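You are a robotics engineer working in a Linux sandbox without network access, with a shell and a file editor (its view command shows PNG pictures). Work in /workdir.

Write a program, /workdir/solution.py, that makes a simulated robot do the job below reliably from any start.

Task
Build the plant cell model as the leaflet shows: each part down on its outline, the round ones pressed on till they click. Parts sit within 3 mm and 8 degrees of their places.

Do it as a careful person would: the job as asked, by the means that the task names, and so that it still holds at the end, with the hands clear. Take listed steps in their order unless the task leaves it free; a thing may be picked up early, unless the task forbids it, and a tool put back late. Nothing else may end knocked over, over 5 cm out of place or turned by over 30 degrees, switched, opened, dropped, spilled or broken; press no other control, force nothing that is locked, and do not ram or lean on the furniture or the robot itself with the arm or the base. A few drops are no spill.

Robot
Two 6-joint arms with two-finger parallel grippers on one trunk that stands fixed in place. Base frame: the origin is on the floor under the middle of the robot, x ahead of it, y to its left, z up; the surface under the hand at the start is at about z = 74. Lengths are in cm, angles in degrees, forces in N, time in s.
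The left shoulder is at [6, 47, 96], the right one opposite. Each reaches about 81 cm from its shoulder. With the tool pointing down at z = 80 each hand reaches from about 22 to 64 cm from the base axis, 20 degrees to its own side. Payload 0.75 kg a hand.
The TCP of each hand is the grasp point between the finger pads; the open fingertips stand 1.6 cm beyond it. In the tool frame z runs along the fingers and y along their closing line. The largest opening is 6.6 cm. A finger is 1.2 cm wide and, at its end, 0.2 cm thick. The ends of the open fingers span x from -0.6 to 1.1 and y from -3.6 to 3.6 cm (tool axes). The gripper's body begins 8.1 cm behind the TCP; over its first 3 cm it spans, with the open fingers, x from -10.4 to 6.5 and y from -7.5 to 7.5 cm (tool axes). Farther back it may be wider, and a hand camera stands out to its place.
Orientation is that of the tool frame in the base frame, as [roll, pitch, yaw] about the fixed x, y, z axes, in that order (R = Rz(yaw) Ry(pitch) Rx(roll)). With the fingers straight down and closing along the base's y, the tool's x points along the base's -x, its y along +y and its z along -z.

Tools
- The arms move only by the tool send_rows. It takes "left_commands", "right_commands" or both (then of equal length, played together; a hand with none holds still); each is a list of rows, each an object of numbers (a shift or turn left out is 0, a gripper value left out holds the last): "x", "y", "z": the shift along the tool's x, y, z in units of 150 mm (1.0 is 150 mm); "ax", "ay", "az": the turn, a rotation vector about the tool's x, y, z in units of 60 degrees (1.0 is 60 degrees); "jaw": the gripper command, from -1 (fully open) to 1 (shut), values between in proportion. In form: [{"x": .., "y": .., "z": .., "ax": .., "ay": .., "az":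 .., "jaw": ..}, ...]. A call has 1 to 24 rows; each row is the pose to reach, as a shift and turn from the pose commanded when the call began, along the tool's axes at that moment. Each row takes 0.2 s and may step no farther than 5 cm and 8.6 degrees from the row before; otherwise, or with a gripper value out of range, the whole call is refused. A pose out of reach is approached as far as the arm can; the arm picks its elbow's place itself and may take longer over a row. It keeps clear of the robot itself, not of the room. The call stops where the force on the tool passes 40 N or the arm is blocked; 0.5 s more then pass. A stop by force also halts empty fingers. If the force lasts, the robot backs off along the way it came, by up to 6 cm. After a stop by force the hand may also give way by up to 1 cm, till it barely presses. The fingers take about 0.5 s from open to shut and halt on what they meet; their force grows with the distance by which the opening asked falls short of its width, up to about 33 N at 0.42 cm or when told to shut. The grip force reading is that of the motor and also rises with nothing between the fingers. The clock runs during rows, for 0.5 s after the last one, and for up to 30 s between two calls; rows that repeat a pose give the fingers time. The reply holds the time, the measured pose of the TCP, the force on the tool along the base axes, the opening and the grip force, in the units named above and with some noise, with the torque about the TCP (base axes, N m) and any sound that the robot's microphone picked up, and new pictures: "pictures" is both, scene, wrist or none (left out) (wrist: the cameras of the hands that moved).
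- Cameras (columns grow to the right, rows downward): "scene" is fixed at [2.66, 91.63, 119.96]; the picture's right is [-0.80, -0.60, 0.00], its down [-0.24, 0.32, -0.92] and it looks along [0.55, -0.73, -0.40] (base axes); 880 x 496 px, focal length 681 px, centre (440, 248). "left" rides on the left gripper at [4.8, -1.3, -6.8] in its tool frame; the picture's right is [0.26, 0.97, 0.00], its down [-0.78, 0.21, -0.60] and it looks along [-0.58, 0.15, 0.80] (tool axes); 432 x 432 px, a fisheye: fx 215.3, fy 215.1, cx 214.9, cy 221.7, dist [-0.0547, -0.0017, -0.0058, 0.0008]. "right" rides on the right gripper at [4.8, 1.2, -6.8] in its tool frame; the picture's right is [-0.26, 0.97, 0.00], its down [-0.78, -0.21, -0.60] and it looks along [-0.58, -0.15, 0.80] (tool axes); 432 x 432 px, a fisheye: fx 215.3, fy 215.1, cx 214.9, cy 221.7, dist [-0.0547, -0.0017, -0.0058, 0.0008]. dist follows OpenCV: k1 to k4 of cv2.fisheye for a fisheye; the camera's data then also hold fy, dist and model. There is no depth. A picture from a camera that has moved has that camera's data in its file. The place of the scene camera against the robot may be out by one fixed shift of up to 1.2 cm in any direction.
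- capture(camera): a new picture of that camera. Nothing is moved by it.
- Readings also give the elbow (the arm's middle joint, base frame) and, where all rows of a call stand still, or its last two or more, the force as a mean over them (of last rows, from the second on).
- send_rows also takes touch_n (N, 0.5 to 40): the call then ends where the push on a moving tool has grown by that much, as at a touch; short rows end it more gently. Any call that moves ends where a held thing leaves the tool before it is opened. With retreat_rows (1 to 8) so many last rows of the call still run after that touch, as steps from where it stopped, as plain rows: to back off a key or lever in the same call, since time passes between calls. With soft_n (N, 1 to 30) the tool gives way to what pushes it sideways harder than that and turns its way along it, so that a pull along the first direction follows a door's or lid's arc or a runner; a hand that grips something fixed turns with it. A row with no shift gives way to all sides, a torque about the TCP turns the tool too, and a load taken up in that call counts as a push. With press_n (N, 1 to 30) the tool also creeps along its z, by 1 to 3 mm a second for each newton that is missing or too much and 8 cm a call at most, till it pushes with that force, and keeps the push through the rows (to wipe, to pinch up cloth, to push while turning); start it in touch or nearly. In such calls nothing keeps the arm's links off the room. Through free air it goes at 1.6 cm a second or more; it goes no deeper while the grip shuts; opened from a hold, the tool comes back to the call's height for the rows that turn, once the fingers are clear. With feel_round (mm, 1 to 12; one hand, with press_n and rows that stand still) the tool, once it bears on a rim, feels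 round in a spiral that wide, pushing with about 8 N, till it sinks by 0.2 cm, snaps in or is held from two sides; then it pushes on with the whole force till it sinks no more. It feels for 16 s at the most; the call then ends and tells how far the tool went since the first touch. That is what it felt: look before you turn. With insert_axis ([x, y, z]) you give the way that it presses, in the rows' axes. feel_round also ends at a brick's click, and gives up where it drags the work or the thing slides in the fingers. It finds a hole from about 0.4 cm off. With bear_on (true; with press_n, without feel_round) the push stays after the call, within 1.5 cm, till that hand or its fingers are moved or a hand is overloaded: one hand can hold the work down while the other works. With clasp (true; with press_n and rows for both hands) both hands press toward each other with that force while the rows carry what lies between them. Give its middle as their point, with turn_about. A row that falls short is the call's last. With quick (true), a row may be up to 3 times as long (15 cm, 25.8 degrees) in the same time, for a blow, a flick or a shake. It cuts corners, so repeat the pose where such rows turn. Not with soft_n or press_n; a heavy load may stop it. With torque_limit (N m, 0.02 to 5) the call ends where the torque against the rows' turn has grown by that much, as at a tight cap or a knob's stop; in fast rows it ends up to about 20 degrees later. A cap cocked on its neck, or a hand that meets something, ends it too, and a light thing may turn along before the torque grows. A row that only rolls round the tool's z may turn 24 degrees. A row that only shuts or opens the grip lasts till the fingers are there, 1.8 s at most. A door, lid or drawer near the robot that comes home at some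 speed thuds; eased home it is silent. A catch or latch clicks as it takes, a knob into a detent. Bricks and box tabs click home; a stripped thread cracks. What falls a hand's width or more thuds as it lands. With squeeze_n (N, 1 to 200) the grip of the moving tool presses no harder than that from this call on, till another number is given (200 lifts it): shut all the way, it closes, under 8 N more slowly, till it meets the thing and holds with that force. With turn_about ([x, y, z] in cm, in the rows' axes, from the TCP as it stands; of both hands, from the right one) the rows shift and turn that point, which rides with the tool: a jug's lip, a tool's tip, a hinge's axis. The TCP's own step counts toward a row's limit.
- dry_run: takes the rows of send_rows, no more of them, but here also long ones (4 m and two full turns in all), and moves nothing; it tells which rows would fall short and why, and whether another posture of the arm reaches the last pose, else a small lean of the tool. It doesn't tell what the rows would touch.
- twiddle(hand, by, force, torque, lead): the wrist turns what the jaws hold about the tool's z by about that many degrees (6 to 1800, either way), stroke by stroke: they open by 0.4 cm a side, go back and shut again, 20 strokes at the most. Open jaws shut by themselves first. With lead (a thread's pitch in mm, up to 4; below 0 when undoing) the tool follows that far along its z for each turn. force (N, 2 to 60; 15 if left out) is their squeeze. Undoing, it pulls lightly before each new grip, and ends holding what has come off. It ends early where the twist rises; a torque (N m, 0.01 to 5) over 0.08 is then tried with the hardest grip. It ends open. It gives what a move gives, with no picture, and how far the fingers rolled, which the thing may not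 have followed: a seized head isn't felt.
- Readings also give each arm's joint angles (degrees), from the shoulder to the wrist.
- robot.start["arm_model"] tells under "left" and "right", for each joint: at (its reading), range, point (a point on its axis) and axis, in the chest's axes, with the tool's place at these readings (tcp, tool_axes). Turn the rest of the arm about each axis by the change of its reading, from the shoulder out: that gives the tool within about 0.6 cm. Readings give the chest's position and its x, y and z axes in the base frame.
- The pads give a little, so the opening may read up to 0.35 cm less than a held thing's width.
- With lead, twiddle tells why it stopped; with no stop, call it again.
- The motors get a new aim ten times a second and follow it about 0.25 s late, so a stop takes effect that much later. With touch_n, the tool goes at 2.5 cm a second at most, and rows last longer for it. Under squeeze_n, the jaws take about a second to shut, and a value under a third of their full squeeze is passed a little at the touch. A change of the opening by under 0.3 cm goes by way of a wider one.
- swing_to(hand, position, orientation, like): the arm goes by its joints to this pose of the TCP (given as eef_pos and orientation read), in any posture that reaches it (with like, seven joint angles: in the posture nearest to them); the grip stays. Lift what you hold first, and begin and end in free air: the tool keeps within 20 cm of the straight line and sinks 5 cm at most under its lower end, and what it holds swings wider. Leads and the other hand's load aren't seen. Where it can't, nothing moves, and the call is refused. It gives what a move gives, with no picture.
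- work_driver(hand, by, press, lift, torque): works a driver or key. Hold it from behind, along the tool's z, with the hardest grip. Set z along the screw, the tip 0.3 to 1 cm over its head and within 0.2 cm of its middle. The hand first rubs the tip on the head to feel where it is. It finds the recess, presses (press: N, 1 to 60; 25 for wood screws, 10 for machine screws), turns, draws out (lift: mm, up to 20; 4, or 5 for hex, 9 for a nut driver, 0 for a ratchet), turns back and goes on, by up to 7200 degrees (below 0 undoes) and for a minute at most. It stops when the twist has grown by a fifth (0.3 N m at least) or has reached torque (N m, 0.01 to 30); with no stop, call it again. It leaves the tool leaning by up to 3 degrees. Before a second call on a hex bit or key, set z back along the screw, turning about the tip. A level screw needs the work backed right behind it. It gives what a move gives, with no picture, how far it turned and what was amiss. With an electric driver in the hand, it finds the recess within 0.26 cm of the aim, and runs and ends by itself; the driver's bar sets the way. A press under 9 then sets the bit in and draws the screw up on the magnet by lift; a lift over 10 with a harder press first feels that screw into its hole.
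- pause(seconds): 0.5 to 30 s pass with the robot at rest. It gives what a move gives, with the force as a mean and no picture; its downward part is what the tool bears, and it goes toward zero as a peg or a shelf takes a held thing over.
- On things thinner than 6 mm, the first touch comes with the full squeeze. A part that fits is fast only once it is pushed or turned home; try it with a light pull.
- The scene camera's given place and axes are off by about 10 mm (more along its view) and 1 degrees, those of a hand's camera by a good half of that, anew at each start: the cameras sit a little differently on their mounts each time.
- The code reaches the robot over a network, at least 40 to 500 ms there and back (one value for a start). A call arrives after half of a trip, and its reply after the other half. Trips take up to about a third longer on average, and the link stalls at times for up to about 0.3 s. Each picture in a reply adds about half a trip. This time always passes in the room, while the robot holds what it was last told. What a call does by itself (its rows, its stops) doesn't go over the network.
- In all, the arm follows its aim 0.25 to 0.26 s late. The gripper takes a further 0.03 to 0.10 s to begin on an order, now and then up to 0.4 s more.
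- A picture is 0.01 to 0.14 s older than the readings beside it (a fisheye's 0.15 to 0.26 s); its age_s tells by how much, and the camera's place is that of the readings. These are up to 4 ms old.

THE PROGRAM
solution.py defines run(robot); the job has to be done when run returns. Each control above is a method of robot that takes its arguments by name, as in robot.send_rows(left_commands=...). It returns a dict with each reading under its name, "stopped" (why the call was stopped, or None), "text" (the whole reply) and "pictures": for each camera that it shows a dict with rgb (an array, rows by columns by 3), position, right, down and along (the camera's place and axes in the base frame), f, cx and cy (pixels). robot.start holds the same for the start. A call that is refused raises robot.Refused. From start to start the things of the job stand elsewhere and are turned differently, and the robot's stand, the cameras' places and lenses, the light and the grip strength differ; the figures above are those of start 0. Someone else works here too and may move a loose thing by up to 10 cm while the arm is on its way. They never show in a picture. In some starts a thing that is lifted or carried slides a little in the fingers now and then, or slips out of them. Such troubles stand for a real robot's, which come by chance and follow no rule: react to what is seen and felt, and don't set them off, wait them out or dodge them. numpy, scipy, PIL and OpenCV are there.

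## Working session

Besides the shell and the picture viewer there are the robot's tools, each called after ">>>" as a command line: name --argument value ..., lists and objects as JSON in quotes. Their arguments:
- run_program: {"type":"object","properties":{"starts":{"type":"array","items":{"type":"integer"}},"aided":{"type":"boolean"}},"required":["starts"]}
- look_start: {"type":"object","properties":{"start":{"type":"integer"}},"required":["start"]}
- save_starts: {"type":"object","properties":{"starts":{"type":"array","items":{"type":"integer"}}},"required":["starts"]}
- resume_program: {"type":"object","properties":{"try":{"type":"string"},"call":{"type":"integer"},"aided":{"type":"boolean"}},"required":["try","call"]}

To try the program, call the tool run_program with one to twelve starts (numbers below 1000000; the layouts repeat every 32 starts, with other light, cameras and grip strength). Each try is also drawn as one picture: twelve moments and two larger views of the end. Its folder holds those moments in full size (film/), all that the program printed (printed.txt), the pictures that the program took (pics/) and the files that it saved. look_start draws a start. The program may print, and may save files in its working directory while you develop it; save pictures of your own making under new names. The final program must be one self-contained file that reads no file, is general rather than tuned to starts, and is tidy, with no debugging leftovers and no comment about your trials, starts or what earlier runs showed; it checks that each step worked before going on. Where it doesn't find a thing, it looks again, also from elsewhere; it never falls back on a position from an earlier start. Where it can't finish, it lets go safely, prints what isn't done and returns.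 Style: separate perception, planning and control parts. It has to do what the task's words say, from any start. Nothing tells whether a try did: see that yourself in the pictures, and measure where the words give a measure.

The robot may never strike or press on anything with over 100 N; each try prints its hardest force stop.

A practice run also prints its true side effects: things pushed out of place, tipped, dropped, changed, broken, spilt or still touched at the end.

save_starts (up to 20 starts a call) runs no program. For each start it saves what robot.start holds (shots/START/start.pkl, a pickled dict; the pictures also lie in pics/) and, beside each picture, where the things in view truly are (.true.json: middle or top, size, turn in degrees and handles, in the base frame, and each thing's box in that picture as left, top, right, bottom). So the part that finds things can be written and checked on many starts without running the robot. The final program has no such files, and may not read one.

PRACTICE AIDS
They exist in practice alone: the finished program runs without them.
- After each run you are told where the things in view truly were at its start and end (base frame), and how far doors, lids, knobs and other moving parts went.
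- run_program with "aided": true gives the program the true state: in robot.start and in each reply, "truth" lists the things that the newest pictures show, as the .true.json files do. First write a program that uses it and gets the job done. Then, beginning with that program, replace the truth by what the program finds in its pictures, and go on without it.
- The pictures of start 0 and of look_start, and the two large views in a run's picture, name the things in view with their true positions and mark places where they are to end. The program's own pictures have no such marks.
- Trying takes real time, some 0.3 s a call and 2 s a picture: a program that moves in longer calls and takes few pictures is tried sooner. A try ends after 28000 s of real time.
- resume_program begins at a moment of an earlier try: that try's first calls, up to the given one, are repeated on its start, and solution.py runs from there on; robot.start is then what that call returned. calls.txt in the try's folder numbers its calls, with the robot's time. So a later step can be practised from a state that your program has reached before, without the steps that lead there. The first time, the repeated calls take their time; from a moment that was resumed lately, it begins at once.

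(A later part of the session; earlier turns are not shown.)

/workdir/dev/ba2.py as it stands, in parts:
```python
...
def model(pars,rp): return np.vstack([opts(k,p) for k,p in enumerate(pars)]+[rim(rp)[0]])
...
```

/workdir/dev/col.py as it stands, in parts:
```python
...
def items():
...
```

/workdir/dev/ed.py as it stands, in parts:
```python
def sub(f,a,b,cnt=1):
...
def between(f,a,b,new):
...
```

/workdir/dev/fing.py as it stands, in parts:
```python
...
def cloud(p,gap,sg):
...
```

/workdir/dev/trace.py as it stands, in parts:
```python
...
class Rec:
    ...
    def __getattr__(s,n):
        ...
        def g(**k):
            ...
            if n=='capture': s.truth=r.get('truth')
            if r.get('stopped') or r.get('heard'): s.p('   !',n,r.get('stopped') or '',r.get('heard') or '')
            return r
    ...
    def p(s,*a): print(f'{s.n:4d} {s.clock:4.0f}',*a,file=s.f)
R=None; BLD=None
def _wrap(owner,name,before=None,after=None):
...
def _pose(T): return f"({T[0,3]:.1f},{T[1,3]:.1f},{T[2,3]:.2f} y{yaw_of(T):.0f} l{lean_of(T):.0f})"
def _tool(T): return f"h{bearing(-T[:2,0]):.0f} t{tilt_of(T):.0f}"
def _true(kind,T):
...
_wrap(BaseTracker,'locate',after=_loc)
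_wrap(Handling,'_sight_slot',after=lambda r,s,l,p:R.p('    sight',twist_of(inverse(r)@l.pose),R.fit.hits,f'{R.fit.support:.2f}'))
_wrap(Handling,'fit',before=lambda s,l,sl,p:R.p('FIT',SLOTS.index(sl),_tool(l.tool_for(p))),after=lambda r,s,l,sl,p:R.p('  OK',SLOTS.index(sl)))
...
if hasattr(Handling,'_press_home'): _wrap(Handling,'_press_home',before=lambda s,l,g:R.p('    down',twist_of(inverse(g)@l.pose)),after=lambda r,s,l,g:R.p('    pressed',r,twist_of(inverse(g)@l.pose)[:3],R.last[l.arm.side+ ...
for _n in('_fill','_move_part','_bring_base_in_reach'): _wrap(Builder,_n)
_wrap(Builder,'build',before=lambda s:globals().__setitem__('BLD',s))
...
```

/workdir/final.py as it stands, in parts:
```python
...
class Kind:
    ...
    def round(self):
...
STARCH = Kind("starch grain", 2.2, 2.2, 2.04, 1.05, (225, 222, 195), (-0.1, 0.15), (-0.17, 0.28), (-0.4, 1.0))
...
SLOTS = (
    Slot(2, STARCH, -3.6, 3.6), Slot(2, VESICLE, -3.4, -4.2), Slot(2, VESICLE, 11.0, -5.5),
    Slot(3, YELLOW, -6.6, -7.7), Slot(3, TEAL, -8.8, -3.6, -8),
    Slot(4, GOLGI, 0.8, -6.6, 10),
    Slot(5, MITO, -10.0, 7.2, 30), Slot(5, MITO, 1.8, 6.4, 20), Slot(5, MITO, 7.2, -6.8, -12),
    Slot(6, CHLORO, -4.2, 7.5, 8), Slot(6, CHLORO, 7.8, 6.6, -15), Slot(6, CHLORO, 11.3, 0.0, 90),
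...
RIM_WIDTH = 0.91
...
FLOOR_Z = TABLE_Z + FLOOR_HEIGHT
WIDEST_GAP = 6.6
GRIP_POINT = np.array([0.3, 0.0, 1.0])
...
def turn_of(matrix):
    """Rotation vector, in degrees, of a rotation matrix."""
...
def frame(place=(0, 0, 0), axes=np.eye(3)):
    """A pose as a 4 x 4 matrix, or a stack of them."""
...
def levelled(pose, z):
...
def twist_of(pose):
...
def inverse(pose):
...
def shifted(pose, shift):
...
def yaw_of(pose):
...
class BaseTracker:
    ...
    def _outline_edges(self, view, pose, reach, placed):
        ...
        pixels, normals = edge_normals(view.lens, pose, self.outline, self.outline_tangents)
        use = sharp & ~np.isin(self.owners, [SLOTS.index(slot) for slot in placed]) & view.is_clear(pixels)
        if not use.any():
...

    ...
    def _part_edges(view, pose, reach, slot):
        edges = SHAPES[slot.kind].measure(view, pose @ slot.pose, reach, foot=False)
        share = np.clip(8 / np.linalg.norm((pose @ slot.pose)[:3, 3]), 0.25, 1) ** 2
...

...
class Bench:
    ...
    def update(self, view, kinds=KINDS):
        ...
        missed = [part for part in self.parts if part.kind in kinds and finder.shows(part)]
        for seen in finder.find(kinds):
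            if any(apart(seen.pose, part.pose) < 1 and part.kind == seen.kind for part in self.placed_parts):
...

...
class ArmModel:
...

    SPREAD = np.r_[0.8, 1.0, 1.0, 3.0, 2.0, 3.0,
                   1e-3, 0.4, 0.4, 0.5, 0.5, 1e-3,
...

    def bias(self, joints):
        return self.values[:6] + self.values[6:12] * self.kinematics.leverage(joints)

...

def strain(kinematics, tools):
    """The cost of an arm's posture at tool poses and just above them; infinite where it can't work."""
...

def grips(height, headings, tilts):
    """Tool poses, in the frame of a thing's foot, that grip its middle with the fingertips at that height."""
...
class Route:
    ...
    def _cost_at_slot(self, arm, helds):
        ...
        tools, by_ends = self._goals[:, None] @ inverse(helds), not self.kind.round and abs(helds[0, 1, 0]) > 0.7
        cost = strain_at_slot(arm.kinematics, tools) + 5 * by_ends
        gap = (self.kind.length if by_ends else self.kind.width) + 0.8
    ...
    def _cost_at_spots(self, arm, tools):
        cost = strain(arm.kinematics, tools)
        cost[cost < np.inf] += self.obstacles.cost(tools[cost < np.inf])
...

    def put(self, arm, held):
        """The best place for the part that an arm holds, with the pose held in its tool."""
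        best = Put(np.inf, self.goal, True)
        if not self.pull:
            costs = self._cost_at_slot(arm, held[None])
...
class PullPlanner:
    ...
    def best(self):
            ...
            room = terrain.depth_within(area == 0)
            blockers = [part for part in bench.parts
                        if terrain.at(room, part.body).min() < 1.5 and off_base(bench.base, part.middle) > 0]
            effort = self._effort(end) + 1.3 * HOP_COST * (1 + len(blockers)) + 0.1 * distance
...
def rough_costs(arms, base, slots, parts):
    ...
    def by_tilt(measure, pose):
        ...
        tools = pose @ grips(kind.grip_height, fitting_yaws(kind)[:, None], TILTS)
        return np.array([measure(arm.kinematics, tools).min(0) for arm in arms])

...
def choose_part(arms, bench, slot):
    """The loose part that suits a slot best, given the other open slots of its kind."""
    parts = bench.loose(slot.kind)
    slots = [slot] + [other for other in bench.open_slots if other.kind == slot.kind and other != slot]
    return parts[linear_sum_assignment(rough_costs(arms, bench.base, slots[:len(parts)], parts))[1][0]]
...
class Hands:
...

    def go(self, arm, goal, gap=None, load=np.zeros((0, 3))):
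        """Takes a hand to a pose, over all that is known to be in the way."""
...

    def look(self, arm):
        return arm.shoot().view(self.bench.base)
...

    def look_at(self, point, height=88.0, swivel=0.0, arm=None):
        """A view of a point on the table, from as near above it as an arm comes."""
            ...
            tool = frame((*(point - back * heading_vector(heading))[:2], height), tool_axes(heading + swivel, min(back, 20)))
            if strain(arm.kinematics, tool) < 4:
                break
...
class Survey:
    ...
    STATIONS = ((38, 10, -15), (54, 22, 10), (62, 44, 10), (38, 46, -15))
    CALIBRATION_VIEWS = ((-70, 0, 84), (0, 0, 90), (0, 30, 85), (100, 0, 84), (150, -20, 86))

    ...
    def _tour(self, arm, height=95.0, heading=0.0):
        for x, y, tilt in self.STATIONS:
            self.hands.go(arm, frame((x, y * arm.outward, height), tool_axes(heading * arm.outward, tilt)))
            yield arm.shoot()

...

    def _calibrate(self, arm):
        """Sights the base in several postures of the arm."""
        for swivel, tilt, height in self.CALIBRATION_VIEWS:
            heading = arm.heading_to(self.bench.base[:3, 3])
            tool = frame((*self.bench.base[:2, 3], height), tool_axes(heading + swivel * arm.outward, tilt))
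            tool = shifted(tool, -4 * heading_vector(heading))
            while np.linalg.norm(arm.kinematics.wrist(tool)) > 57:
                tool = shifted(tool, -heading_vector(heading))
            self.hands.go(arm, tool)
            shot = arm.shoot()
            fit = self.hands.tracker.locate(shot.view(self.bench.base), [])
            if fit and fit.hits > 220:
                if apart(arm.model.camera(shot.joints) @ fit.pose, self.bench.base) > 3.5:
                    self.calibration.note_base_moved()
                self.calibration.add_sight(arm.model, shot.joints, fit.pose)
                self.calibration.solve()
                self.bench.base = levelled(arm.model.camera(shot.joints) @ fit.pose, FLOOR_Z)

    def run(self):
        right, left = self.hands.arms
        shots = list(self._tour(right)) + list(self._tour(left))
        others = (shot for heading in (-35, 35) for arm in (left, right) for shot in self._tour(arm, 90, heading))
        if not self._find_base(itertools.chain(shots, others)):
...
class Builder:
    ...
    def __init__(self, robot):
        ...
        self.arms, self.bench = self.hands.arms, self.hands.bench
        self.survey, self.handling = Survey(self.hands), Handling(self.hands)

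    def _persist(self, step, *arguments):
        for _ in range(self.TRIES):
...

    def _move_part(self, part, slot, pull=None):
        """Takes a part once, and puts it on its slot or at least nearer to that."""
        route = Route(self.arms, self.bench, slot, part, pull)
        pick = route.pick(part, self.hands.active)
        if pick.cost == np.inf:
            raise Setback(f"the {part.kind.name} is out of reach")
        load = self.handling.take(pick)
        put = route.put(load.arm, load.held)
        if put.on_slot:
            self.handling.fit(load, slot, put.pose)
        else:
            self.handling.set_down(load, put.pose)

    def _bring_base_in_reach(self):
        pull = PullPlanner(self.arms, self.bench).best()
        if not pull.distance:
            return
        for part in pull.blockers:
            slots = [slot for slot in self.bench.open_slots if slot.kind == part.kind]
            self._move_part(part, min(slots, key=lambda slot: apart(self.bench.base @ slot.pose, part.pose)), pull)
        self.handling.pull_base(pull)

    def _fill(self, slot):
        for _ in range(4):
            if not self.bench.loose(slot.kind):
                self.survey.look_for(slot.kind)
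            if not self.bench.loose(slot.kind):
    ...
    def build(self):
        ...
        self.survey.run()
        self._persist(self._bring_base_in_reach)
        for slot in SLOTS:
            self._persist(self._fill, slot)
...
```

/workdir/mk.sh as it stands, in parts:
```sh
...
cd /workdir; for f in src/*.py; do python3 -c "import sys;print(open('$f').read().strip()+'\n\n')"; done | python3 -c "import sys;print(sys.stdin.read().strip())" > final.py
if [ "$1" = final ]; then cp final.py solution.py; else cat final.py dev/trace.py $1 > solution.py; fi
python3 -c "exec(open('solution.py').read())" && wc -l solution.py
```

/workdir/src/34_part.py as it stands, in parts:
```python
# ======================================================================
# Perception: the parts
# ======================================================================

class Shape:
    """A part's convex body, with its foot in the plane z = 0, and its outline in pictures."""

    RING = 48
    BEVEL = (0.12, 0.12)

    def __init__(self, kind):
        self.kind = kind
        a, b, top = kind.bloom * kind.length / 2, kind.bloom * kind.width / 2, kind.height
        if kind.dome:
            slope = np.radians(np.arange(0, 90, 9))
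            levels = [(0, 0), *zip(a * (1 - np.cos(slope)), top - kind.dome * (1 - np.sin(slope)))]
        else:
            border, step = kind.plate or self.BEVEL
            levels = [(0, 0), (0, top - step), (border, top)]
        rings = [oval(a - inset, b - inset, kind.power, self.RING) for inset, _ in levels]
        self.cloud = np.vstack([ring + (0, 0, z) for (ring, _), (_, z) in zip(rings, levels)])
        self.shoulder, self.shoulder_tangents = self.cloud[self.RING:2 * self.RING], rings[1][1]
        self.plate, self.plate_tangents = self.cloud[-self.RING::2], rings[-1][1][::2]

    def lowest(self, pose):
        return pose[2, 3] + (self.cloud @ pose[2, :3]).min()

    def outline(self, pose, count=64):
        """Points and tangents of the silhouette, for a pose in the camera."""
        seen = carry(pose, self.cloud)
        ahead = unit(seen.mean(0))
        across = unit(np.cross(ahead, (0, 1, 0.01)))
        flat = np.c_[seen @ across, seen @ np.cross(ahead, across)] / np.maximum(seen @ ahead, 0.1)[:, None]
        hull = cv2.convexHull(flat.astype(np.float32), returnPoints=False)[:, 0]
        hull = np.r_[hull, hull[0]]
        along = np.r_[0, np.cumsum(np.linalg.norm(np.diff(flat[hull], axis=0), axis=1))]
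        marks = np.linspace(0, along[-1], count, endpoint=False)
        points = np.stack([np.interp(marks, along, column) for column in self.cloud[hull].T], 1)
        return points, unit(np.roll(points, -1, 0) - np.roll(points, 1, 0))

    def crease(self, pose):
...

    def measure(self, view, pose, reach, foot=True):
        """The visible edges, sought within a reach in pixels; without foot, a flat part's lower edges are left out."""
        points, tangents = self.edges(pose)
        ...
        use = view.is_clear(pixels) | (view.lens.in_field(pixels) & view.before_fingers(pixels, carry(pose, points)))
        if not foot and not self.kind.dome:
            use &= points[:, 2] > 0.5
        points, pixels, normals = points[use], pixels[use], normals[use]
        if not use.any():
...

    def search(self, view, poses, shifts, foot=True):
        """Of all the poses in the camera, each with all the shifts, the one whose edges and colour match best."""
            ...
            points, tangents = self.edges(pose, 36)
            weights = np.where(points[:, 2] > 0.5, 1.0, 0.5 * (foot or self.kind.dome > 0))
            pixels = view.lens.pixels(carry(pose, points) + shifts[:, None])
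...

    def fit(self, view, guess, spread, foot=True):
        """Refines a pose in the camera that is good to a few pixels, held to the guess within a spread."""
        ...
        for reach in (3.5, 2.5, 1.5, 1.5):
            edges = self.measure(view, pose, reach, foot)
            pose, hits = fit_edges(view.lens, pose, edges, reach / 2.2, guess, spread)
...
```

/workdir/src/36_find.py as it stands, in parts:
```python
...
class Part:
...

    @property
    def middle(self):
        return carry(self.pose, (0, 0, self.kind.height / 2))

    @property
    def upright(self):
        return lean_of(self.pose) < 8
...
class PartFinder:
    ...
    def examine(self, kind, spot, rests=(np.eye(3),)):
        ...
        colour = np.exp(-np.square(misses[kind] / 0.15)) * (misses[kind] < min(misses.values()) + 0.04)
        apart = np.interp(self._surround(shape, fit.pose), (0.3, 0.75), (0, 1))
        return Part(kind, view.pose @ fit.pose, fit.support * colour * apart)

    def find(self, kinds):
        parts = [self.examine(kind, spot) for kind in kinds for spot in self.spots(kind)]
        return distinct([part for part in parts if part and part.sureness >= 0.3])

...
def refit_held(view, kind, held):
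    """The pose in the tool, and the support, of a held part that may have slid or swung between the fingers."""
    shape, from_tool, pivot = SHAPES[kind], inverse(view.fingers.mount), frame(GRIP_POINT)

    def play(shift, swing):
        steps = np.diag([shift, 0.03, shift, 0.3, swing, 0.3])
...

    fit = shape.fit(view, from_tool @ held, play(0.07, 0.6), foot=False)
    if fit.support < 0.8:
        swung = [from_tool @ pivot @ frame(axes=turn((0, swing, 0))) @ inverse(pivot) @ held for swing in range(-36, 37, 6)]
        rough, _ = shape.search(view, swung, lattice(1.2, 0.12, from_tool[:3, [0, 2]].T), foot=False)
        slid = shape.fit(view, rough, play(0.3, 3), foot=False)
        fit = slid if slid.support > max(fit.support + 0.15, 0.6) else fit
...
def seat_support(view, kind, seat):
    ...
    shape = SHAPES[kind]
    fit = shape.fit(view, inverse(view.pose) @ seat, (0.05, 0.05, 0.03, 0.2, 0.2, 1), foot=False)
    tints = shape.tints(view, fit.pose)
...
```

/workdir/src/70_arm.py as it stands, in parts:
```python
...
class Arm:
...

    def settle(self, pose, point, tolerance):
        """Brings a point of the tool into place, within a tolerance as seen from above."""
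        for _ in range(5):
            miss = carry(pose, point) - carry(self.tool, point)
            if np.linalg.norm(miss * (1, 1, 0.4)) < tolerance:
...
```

View /workdir/v/r.png

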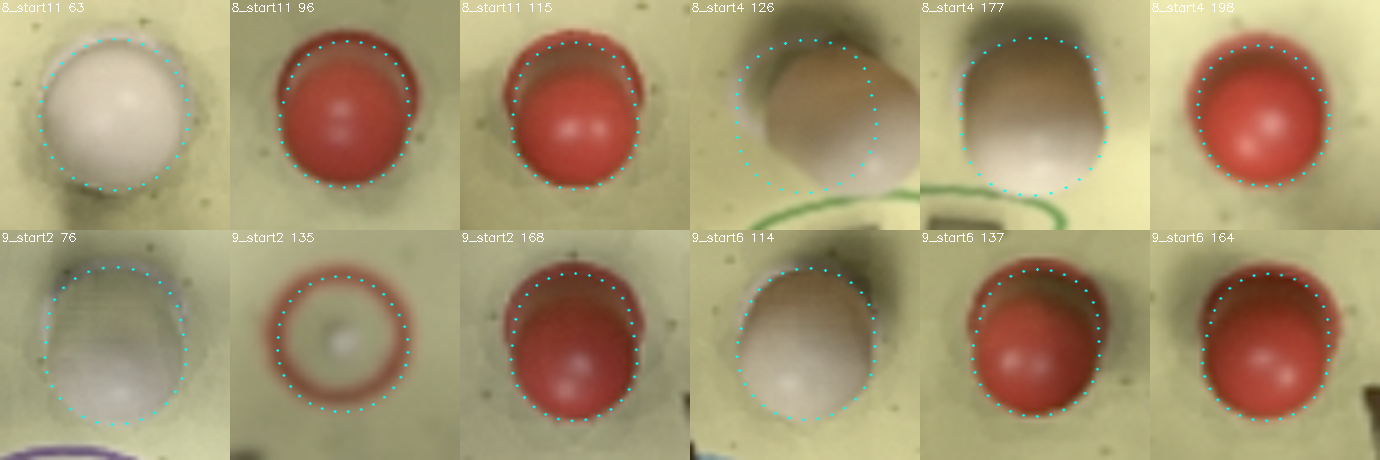

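```bash
cd /workdir/dev && python3 - <<'E'
from ed import *
f='src/34_part.py'
sub(f,'''    def measure(self, view, pose, reach, foot=True):
        """The visible edges, sought within a reach in pixels; without foot, a flat part's lower edges are left out."""''',
'''    def measure(self, view, pose, reach, above=-1.0):
        """The visible edges above a height on the part, sought within a reach in pixels."""''')
sub(f,"""        if not foot and not self.kind.dome:
            use &= points[:, 2] > 0.5
""","        use &= points[:, 2] > above\n")
sub(f,"def search(self, view, poses, shifts, foot=True):","def search(self, view, poses, shifts, above=-1.0):")
sub(f,"np.where(points[:, 2] > 0.5, 1.0, 0.5 * (foot or self.kind.dome > 0))","np.where(points[:, 2] > 0.5, 1.0, 0.5 * (points[:, 2] > above))")
sub(f,"def fit(self, view, guess, spread, foot=True):","def fit(self, view, guess, spread, above=-1.0):")
sub(f,"self.measure(view, pose, reach, foot)","self.measure(view, pose, reach, above)")
sub('src/32_base.py',"reach, foot=False)","reach, above=0.6)")
f='src/36_find.py'
sub(f,"    def play(shift, swing):","    above = -1.0 if kind.dome else 0.5\n\n    def play(shift, swing):")
sub(f,"frame(GRIP_POINT)\n\n    above","frame(GRIP_POINT)\n    above")
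sub(f,"play(0.07, 0.6), foot=False)","play(0.07, 0.6), above)")
sub(f,".T), foot=False)",".T), above)")
sub(f,"play(0.3, 3), foot=False)","play(0.3, 3), above)")
between(f,"    fit = shape.fit(view, inverse(view.pose) @ seat",None,'''    fit = shape.fit(view, inverse(view.pose) @ seat, (0.05, 0.05, 0.03, 0.2, 0.2, 1), above=0.6)
    tints = shape.tints(view, fit.pose)
    return fit.support * (is_floor(tints).sum() < 0.5 * len(tints) or kind is STARCH)
''')
sub(f,'''        apart = np.interp(self._surround(shape, fit.pose), (0.3, 0.75), (0, 1))
        return Part(kind, view.pose @ fit.pose, fit.support * colour * apart)

    def find(self, kinds):
        parts = [self.examine(kind, spot) for kind in kinds for spot in self.spots(kind)]
''','''        near = np.interp(np.linalg.norm(fit.pose[:3, 3]), (14, 17), (0.85, 0))
        alone = np.interp(self._surround(shape, fit.pose), (0.3, 0.75), (near, 1))
        return Part(kind, view.pose @ fit.pose, fit.support * colour * alone)

    def find(self, kinds, expected):
        """The parts of some kinds that the view shows, also looked for where some are expected."""
        spots = [(kind, spot) for kind in kinds for spot in self.spots(kind)]
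        spots += [(part.kind, part.middle) for part in expected
                  if all(kind != part.kind or np.linalg.norm((spot - part.middle)[:2]) > 1 for kind, spot in spots)]
        parts = [self.examine(kind, spot) for kind, spot in spots]
''')
sub('src/40_bench.py',"finder.find(kinds)","finder.find(kinds, missed)")

f='src/50_kin.py'
sub(f,"SPREAD = np.r_[0.8, 1.0","SPREAD = np.r_[1.5, 1.0")

f='src/60_plan.py'
between(f,"def strain(kinematics","def grips(",'''def beam_clearance(tools):
    """How far the hand stays from the beam that carries the arms along the table's near edge."""
    corners = np.array([[x, y, -8.1] for x in (-10.4, 6.5) for y in (-7, 7)] + [[5.5, 0, -6.3], [0, 5, -3], [0, -5, -3]])
    x, z = (tools[..., axis, :3] @ corners.T + tools[..., axis, 3:] for axis in (0, 2))
    return np.hypot(np.maximum(x - 14, 0), np.maximum(z - 77, 0)).min(-1) - 5


def strain(arm, tools):
    """The cost of an arm's posture at tool poses and just above them; infinite where it can't work."""
    kinematics, costs = arm.kinematics, []
    for poses in (tools, raised(tools, 4)):
        joints = kinematics.inverse(poses) - arm.model.offsets
        stretch, roll, bend = np.linalg.norm(kinematics.wrist(poses), axis=-1), abs(joints[..., 3]), joints[..., 4]
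        leeway = np.minimum(joints - kinematics.limits[:, 0], kinematics.limits[:, 1] - joints)
        fits = ((leeway > (5, 1, 5, 5, 5, 8)).all(-1) & (bend > 9) & (roll < 105)
                & (stretch < kinematics.upper_arm + kinematics.forearm - 0.6))
        awkward = [np.maximum(stretch - 55, 0) / 4, np.maximum(32 - stretch, 0) / 6, roll / 100,
                   np.maximum(28 - bend, 0) / 14, np.maximum(60 - leeway[..., 5], 0) / 60,
                   np.maximum(6 - leeway[..., 1], 0) / 2]
        costs.append(np.where(fits, np.square(awkward).sum(0), np.inf))
    return np.maximum(*costs) + np.square(tilt_of(tools) / 35) + np.square(np.maximum(2.5 - beam_clearance(tools), 0))


def strain_at_slot(arm, tools):
    """Fitting a part asks for a more upright hand than taking it."""
    return 1.5 * strain(arm, tools) + np.square(np.maximum(tilt_of(tools) - 22, 0) / 8)


''')
s=open('/workdir/'+f).read()
s=s.replace("strain(arm.kinematics,","strain(arm,").replace("strain_at_slot(arm.kinematics,","strain_at_slot(arm,").replace("measure(arm.kinematics,","measure(arm,")
open('/workdir/'+f,'w').write(s)
sub(f,'''    """The loose part that suits a slot best, given the other open slots of its kind."""
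    parts = bench.loose(slot.kind)
''','''    """The loose part that suits a slot best, given the other open slots of its kind; first one that lies on the base."""
    parts = bench.loose(slot.kind)
    parts = [part for part in parts if off_base(bench.base, part.middle) < 0] or parts
''')
sub('src/50_kin.py','''    def bias(self, joints):
        return self.values[:6] +''','''    @property
    def offsets(self):
        return self.values[:6]

    def bias(self, joints):
        return self.offsets +''')

f='src/80_skills.py'
sub(f,"strain(arm.kinematics, tool)","strain(arm, tool)")
sub(f,"CALIBRATION_VIEWS = ((-70, 0, 84), (0, 0, 90), (0, 30, 85), (100, 0, 84), (150, -20, 86))",
"""CALIBRATION_VIEWS = ((-70, 0, 84), (0, 0, 90), (0, 30, 85), (100, 0, 84), (150, -20, 86),
                         (45, 30, 84), (-45, 30, 84), (0, 15, 83), (125, -25, 85))""")
between(f,"    def _calibrate(self","    def run(self",'''    def _calibrate(self, arm):
        """Sights the base in several postures of the arm."""
        sighted = 0
        for swivel, tilt, height in self.CALIBRATION_VIEWS:
            heading = arm.heading_to(self.bench.base[:3, 3])
            tool = frame((*self.bench.base[:2, 3], height), tool_axes(heading + swivel * arm.outward, tilt))
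            tool = shifted(tool, -4 * heading_vector(heading))
            while np.linalg.norm(arm.kinematics.wrist(tool)) > 57:
                tool = shifted(tool, -heading_vector(heading))
            if sighted == 5 or not self.hands.try_go(arm, tool):
                continue
            shot = arm.shoot()
            fit = self.hands.tracker.locate(shot.view(self.bench.base), [])
            if fit and fit.hits > 220:
                if apart(arm.model.camera(shot.joints) @ fit.pose, self.bench.base) > (6, 3, 1.5, 1.5, 1.5)[sighted]:
                    self.calibration.note_base_moved()
                self.calibration.add_sight(arm.model, shot.joints, fit.pose)
                self.calibration.solve()
                self.bench.base = levelled(arm.model.camera(shot.joints) @ fit.pose, FLOOR_Z)
                sighted += 1

''')
sub(f,'''            self.hands.go(arm, frame((x, y * arm.outward, height), tool_axes(heading * arm.outward, tilt)))
            yield arm.shoot()''','''            if self.hands.try_go(arm, frame((x, y * arm.outward, height), tool_axes(heading * arm.outward, tilt))):
                yield arm.shoot()''')
between(f,"    def go(self, arm","    def look(self",'''    def try_go(self, arm, goal, gap=None, load=np.zeros((0, 3))):
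        """Takes a hand to a pose, over all that is known to be in the way; False if it was stopped."""
        if arm is not self.active:
            self.park()
            self.active = arm
        height = 85.0
        if self.bench.terrain:
            height = max(min(arm.tool[2, 3], goal[2, 3]), 80.0)
            path = arm.arc(*(raised(end, max(height - end[2, 3], 0)) for end in (arm.tool, goal)))
            path[:, 2, 3] = height
            height += np.clip(1.3 - Obstacles(self.bench).headroom(path, gap or arm.gap, load), 0, 12)
        return arm.travel(goal, height, gap)

    def go(self, arm, goal, gap=None, load=np.zeros((0, 3))):
        if not self.try_go(arm, goal, gap, load):
            raise Setback(f"the {arm.side} hand was stopped on its way")

''')
between(f,"# ======================================================================\n# Control: handling the parts",None,"")
open('/workdir/src/85_handling.py','w').write('''# ======================================================================
# Control: handling the parts
# ======================================================================

class Slipped(Setback):
    """A part has left the hand."""


@dataclass
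class Load:
    """A part in a hand: its pose in the tool, the opening that holds it, and where it was taken."""
    arm: Arm
    kind: Kind
    held: np.ndarray
    width: float
    origin: np.ndarray

    @property
    def pose(self):
        return self.arm.tool @ self.held

    @property
    def foot(self):
        return self.held[:3, 3]

    @property
    def points(self):
        return carry(self.held, SHAPES[self.kind].cloud[::4])

    @property
    def lost(self):
        return self.arm.gap < min(self.width, self.kind.width) - 0.7

    def tool_for(self, pose):
        return pose @ inverse(self.held)

    def miss(self, pose):
        """The twist from a pose to where the part is."""
        return twist_of(inverse(pose) @ self.pose)


class Handling:
    """Taking, carrying and setting down one part; each step checks itself and raises Setback if it fails."""

    ABOVE = 4.0

    def __init__(self, hands):
        self.hands, self.bench = hands, hands.bench

    def take(self, pick):
        arm, part, kind = pick.arm, pick.part, pick.part.kind
        planned = part.pose
        part.failed_headings.append(heading_of(planned @ pick.grip))
        self.hands.go(arm, raised(planned @ pick.grip, self.ABOVE), pick.gap)
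        part.sureness = min(part.sureness, 0.55)
        self.bench.update(self.hands.look(arm), [kind])
        if part not in self.bench.parts or apart(part.pose, planned) > 1.5 or abs(yaw_of(inverse(planned) @ part.pose)) > 12:
            part.failed_headings.pop()
            raise Setback(f"the {kind.name} isn't where it was")
        if apart(part.pose @ pick.grip, arm.tool) > 0.4:
            arm.move(raised(part.pose @ pick.grip, self.ABOVE - 1), free=True)
        try:
            self._surround(pick)
            return self._close_on(pick)
        except Setback:
            arm.grip(pick.gap)
            arm.move(raised(arm.tool, self.ABOVE))
            raise

    def _surround(self, pick):
        """Brings the open fingers down round the part, correcting by sight."""
        arm, part = pick.arm, pick.part
        ground, limits = self.bench.ground(part.middle), (0.14, 0.25, 0.13) if part.kind.round else (0.25, 0.25, 0.2)
        arrived = arm.move(part.pose @ pick.grip, step=1.0)
        for leniency in (1, 1.3, 1.7):
            pose, support = refit_standing(self.hands.look(arm), part.kind, part.pose, ground, 0.7, (-6, 0, 6))
            if support < 0.5 or not arrived:
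                break
            part.move_to(pose)
            wanted = part.pose @ pick.grip
            if (abs(twist_of(inverse(wanted) @ arm.tool)[:3]) < leniency * np.array(limits)).all():
                return
            arrived = arm.settle(wanted, GRIP_POINT, 0.08, tries=2)
        raise Setback(f"the fingers didn't get round the {part.kind.name}")

    def _close_on(self, pick):
        """Shuts the fingers gently, and firmly only once the part is seen to sit well between them."""
        arm, part, kind = pick.arm, pick.part, pick.part.kind
        arm.grip(0, squeeze=8)
        planned, skew = inverse(pick.grip), wrap(heading_of(pick.grip), 90)
        width = kind.length if abs(planned[1, 0]) > 0.7 and not kind.round else kind.width
        before = inverse(arm.tool) @ part.pose
        guess = arm.tool @ shifted(before, (0, -before[1, 3], 0))
        pose, support = refit_standing(self.hands.look(arm), kind, guess, self.bench.ground(part.middle), 0.5,
                                       np.arange(min(skew, 0) - 8, max(skew, 0) + 9, 4))
        held = inverse(arm.tool) @ pose
        along, across, depth = abs(held - planned)[:3, 3]
        if support > 0.5:
            part.move_to(pose)
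            if along < (0.35 if kind.round else 0.8) and across < 0.2 and depth < 0.45 and abs(arm.gap - width) < 0.3:
                arm.grip(0)
                if -0.4 < arm.gap - width < 0.15:
                    self.bench.parts.remove(part)
                    return Load(arm, kind, held, arm.gap, pose)
        raise Setback(f"the grip on the {kind.name} didn't hold")

    def check(self, load):
        """Raises Slipped if the part is no longer between the fingers."""
        if "left the tool" in (load.arm.stopped or ""):
            load.arm.grip(0)
        if load.lost:
            self.bench.parts.append(Part(load.kind, levelled(load.pose, self.bench.ground(load.pose[:3, 3])), 0.5))
            load.arm.grip(load.width + 1.5)
            raise Slipped(f"the {load.kind.name} slipped out")

    def carry(self, load, pose):
        try:
            self.hands.go(load.arm, load.tool_for(pose), load=load.points)
        finally:
            self.check(load)

    def release(self, load):
        arm = load.arm
        arm.grip(min(arm.gap + 1.1, WIDEST_GAP))
        arm.move(raised(arm.tool, self.ABOVE))

    def set_down(self, load, pose):
        self.carry(load, raised(pose, 1.8))
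        held, load.held = load.held, refit_held(self.hands.look(load.arm), load.kind, load.held)[0]
        if np.linalg.norm(turn_of(inverse(held) @ load.held)) > 8:
            raise Setback(f"the {load.kind.name} has swung in the fingers")
        load.arm.move(load.tool_for(raised(pose, -0.2)), step=0.5)
        self.check(load)
        if load.miss(pose)[2] > 0.9:
            raise Setback(f"there is something under the {load.kind.name}")
        self.let_go(load)

    def let_go(self, load):
        self.bench.parts.append(Part(load.kind, levelled(load.pose, self.bench.ground(load.pose[:3, 3]))))
        self.release(load)

    def pull_base(self, pull):
        arm, start = pull.arm, self.bench.base
        self.hands.go(arm, raised(start @ pull.grip, self.ABOVE), PullPlanner.GAP)
        base = self.hands.find_base(arm)
        if apart(base, start) > 1.5:
            raise Setback("the cell base isn't where it was")
        arm.move(raised(base @ pull.grip, 2), free=True)
        arm.move(base @ pull.grip, step=0.7)
        arm.grip(0)
        if arm.gap > RIM_WIDTH - 0.5:
            grip = inverse(self.bench.base) @ arm.tool
            arm.move(shifted(arm.tool, (-pull.distance, 0, 0)), step=1.0)
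            self.bench.base = levelled(arm.tool @ inverse(grip), FLOOR_Z)
            arm.move(arm.tool)
        arm.grip(PullPlanner.GAP)
        arm.move(raised(arm.tool, self.ABOVE + 3))
        if self.hands.find_base(arm)[0, 3] > start[0, 3] - pull.distance + 3:
            raise Setback("the cell base didn't come along")


class Fitting:
    """Puts a held part on its slot: over it by sight, down by feel, and home till it clicks if it is round."""

    HIGH = 3.2
    HOVER = 1.2
    TRIES = 5

    def __init__(self, handling, load, slot, pose):
        self.handling, self.hands, self.bench = handling, handling.hands, handling.bench
        self.load, self.arm, self.slot = load, load.arm, slot
        self.goal, self.place = pose, inverse(self.bench.base) @ pose

    def run(self):
        self.handling.carry(self.load, raised(self.goal, self.HIGH))
        self._sight()
        for attempt in range(self.TRIES):
            self._line_up()
            if self._snap_on(attempt) if self.slot.kind.round else self._lay_on(attempt):
                self.handling.release(self.load)
                return self._verify()
            self._back_off()
        raise Setback(f"the {self.slot.kind.name} wouldn't go down")

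    def _sight(self):
        """Looks at the held part and at the base; either may have moved so far that a new plan is needed."""
        load, wanted = self.load, self.load.tool_for(self.goal)
        self.handling.check(load)
        view = self.hands.look(self.arm)
        load.held = refit_held(view, load.kind, load.held)[0]
        view.cover(carry(load.pose, SHAPES[load.kind].cloud))
        base = self.hands.see_base(view)
        if base is None:
            self.hands.find_base(self.arm, load)
            raise Setback("the cell base wasn't in sight")
        self.goal = base @ self.place
        change = twist_of(inverse(wanted) @ load.tool_for(self.goal))
        if np.linalg.norm(change[:3]) > 2 or np.linalg.norm(change[3:]) > 8:
            raise Setback("the cell base or the held part has moved")

    def _line_up(self):
        load = self.load
        for _ in range(3):
            if not self.arm.settle(load.tool_for(raised(self.goal, self.HOVER)), load.foot, 0.06):
                self.handling.check(load)
                break
            self._sight()
            if apart(load.pose, self.goal) < 0.08 and abs(load.miss(self.goal)[5]) < 1:
                break
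        if apart(load.pose, self.goal) > 0.3 or self.arm.stopped:
            raise Setback(f"the {load.kind.name} can't be brought over its place")

    def _lower(self, height):
        """Lowers the part toward a height above its seat; gives the height that it gets to."""
        self.arm.nudge(self.load.tool_for(raised(self.goal, height)), self.load.foot, free=False)
        self.handling.check(self.load)
        return self.load.miss(self.goal)[2]

    @property
    def _clicked(self):
        return (self.arm.last_sound or "").endswith("snap")

    def _snap_on(self, attempt):
        self.arm.last_sound = None
        if self._lower(0.1) < 0.45 and not self._clicked:
            self._lower(-0.4)
        if not self._clicked:
            self.arm.feel_in(10 + 3 * attempt)
        return self._clicked

    def _lay_on(self, attempt):
        if self._lower(0.2) < 0.5:
            self._lower(-0.25)
        elif attempt >= 2:
            self.arm.feel_in(5)
        else:
            return False
        self._sight()
        miss = self.load.miss(self.goal)
        return np.linalg.norm(miss[:2]) < 0.25 and miss[2] < 0.35 and np.linalg.norm(miss[3:5]) < 7

    def _back_off(self):
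        arm = self.arm
        if not arm.aim_known:
            arm.move(raised(arm.tool, self.HIGH))
            arm.swing(arm.tool)
        else:
            arm.move(raised(arm.tool, max(self.HOVER - self.load.miss(self.goal)[2], 0.5)), step=0.5)
        self._sight()

    def _verify(self):
        """Books the part as placed if it has clicked and stayed so, or is seen on its outline."""
        slot = self.slot
        self.bench.placed.append(slot)
        if slot.kind.round and self._clicked:
            return
        view = self.hands.look(self.arm)
        base = self.hands.see_base(view)
        if slot.kind.round or seat_support(view, slot.kind, self.goal if base is None else base @ self.place) < 0.6:
            self.bench.placed.remove(slot)
            self.bench.parts.append(Part(slot.kind, self.goal))
''')
sub(f,"    def look_at(self",'''    def find_base(self, arm, load=None):
        """The base's pose, seen from where the hand is or else from higher up."""
        for lookout in (None, (44, 14, 94), (44, 0, 94), (50, 28, 94)):
            if lookout:
                place = np.multiply(lookout, (1, arm.outward, 1))
                self.try_go(arm, frame(place, tool_axes(arm.heading_to(place), 10)))
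            view = self.look(arm)
            if load:
                view.cover(carry(load.pose, SHAPES[load.kind].cloud))
            base = self.see_base(view)
            if base is not None:
                return base
        raise Setback("the cell base wasn't found")

    def look_at(self''')
f='src/70_arm.py'
sub(f,"def settle(self, pose, point, tolerance):","def settle(self, pose, point, tolerance, tries=5):")
sub(f,"for _ in range(5):\n            miss","for _ in range(tries):\n            miss")

f='src/90_main.py'
between(f,"    def _move_part","    def _bring_base",'''    def _move_part(self, part, slot, pull=None):
        """Takes a part once, and puts it on its slot or at least nearer to that."""
        route = Route(self.arms, self.bench, slot, part, pull)
        pick = route.pick(part, self.hands.active)
        if pick.cost == np.inf:
            part.sureness = 0.3
            raise Setback(f"the {part.kind.name} is out of reach")
        load = self.handling.take(pick)
        for attempt in range(5):
            put = route.put(load.arm, load.held, onto_slot=attempt < 3)
            try:
                if put.cost == np.inf:
                    return self.handling.set_down(load, load.origin)
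                if put.on_slot:
                    return Fitting(self.handling, load, slot, put.pose).run()
                return self.handling.set_down(load, put.pose)
            except Slipped:
                raise
            except Setback:
                route = Route(self.arms, self.bench, slot, pull=pull)
        self.handling.let_go(load)

''')
sub(f,"""        self.handling.pull_base(pull)
""","""        self.handling.pull_base(pull)
""")
between(f,"    def _bring_base","    def _fill",'''    def _bring_base_in_reach(self):
        """Draws the base nearer if that pays; weighed anew whenever the base turns out to have moved."""
        if self.weighed_base is not None and apart(self.weighed_base, self.bench.base) < 3:
            return
        pull = PullPlanner(self.arms, self.bench).best()
        for part in pull.blockers:
            slots = [slot for slot in self.bench.open_slots if slot.kind == part.kind]
            self._move_part(part, min(slots, key=lambda slot: apart(self.bench.base @ slot.pose, part.pose)), pull)
        if pull.distance:
            self.handling.pull_base(pull)
        self.weighed_base = self.bench.base

''')
sub(f,"""        for _ in range(4):
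            if not self""","""        for _ in range(4):
            self._persist(self._bring_base_in_reach)
            if not self""")
sub(f,"        self._persist(self._bring_base_in_reach)\n        for slot","        for slot")
sub(f,"Handling(self.hands)\n","Handling(self.hands)\n        self.weighed_base = None\n")
f='src/60_plan.py'
sub(f,'''    def put(self, arm, held):
        """The best place for the part that an arm holds, with the pose held in its tool."""
        best = Put(np.inf, self.goal, True)
        if not self.pull:''','''    def put(self, arm, held, onto_slot):
        """The best place for the part that an arm holds, with the pose held in its tool."""
        best = Put(np.inf, self.goal, True)
        if onto_slot and not self.pull:''')
sub(f,"            blockers = [part for part in bench.parts\n","            blockers = [part for part in bench.loose_parts\n")

f='dev/trace.py'
between(f,"_wrap(Handling,'_sight_slot'","for _n in(","""_wrap(Fitting,'_sight',after=lambda r,s:R.p('    sight',s.load.miss(s.goal),R.fit.hits,f'{R.fit.support:.2f}'))
_wrap(Fitting,'run',before=lambda s:R.p('FIT',SLOTS.index(s.slot),_tool(s.load.tool_for(s.goal))),after=lambda r,s:R.p('  OK' if s.slot in s.bench.placed else '  NOT OK',SLOTS.index(s.slot),_true(s.slot.kind,s.goal)))
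_wrap(Fitting,'_lower',after=lambda r,s,h:R.p('    lower',h,s.load.miss(s.goal)[:3],R.last[s.arm.side+'_wrist_force']))
_wrap(Arm,'feel_in',after=lambda r,s,f:R.p('    feel',f,[v for k,v in R.last.items() if 'went since' in k]))
_wrap(Arm,'settle',after=lambda r,s,p,pt,*a,**k:R.p('    settle',carry(s.tool,pt)-carry(p,pt)))
_wrap(Handling,'set_down',before=lambda s,l,p:R.p('SET',_pose(p),_tool(l.tool_for(p))))
_wrap(globals(),'seat_support',after=lambda r,*a:R.p('    seat',round(r,2)))
_wrap(Handling,'check')
""")
sub(f,"if r.get('stopped') or r.get('heard'): s.p('   !',n,r.get('stopped') or '',r.get('heard') or '')","""o=[v for a,v in r.items() if 'out of reach' in a]
            if r.get('stopped') or r.get('heard') or o: s.p('   !',n,(r.get('stopped') or '').split(': ',1)[-1][:50],r.get('heard') or '',*o)""")
E
cd ..; ./mk.sh; python3 -m pyflakes final.py 2>&1 | head; cat dev/l1.py
```

```text
2269 solution.py
python3.13: No module named pyflakes
import sys,re
for run in sys.argv[1:]:
    L=open(f'/workdir/runs/{run}/log.txt').read().split('\n'); print('==',run)
    num=lambda l:' '.join(re.search(r'\[(.*?)\]',l).group(1).split()[:3])
    out=[]
    for i,l in enumerate(L):
        w=l[10:].split()
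        if not w: continue
        if w[0]=='FIT': fit=' '.join(w[1:]); out.append(f'\n{l[:4]} {fit}:')
        elif w[0]=='sight': sight=num(l)
        elif w[0]=='down': out.append(f'| {sight} > {num(l)}')
        elif w[0]=='push': out.append('P'+num(l).split()[2])
        elif w[0]=='FEEL': out.append('F'+num(l).split()[2])
        elif w[0]=='WIGGLE': out.append('W'+num(l).split()[2])
        elif w[0]=='press': out.append('p'+w[1])
        elif w[0]=='OK': out.append('OK')
        elif w[0]=='SETBACK': out.append('SB:'+' '.join(w[-3:]))
        elif w[0]=='!': out.append(w[-1] if w[-1] in('snap','pop') else '!' if 'limit' in l else '!LEFT' if 'left the' in l else '')
    print(*out)
```

```bash
cd /workdir; wc -l src/*.py; ls runs | tail -5; cat mk.sh
```

```text
    12 src/00_head.py
    90 src/10_kit.py
   137 src/20_geom.py
   219 src/30_view.py
   135 src/32_base.py
   112 src/34_part.py
   180 src/36_find.py
    76 src/38_terrain.py
    61 src/40_bench.py
   141 src/50_kin.py
   329 src/60_plan.py
   192 src/70_arm.py
   148 src/80_skills.py
   261 src/85_handling.py
    82 src/90_main.py
  2175 total
009_start2
009_start4
009_start6
010_start6
011_start6
#!/bin/bash
cd /workdir; for f in src/*.py; do python3 -c "import sys;print(open('$f').read().strip()+'\n\n')"; done | python3 -c "import sys;print(sys.stdin.read().strip())" > final.py
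if [ "$1" = final ]; then cp final.py solution.py; else cat final.py dev/trace.py $1 > solution.py; fi
python3 -c "exec(open('solution.py').read())" && wc -l solution.py
```

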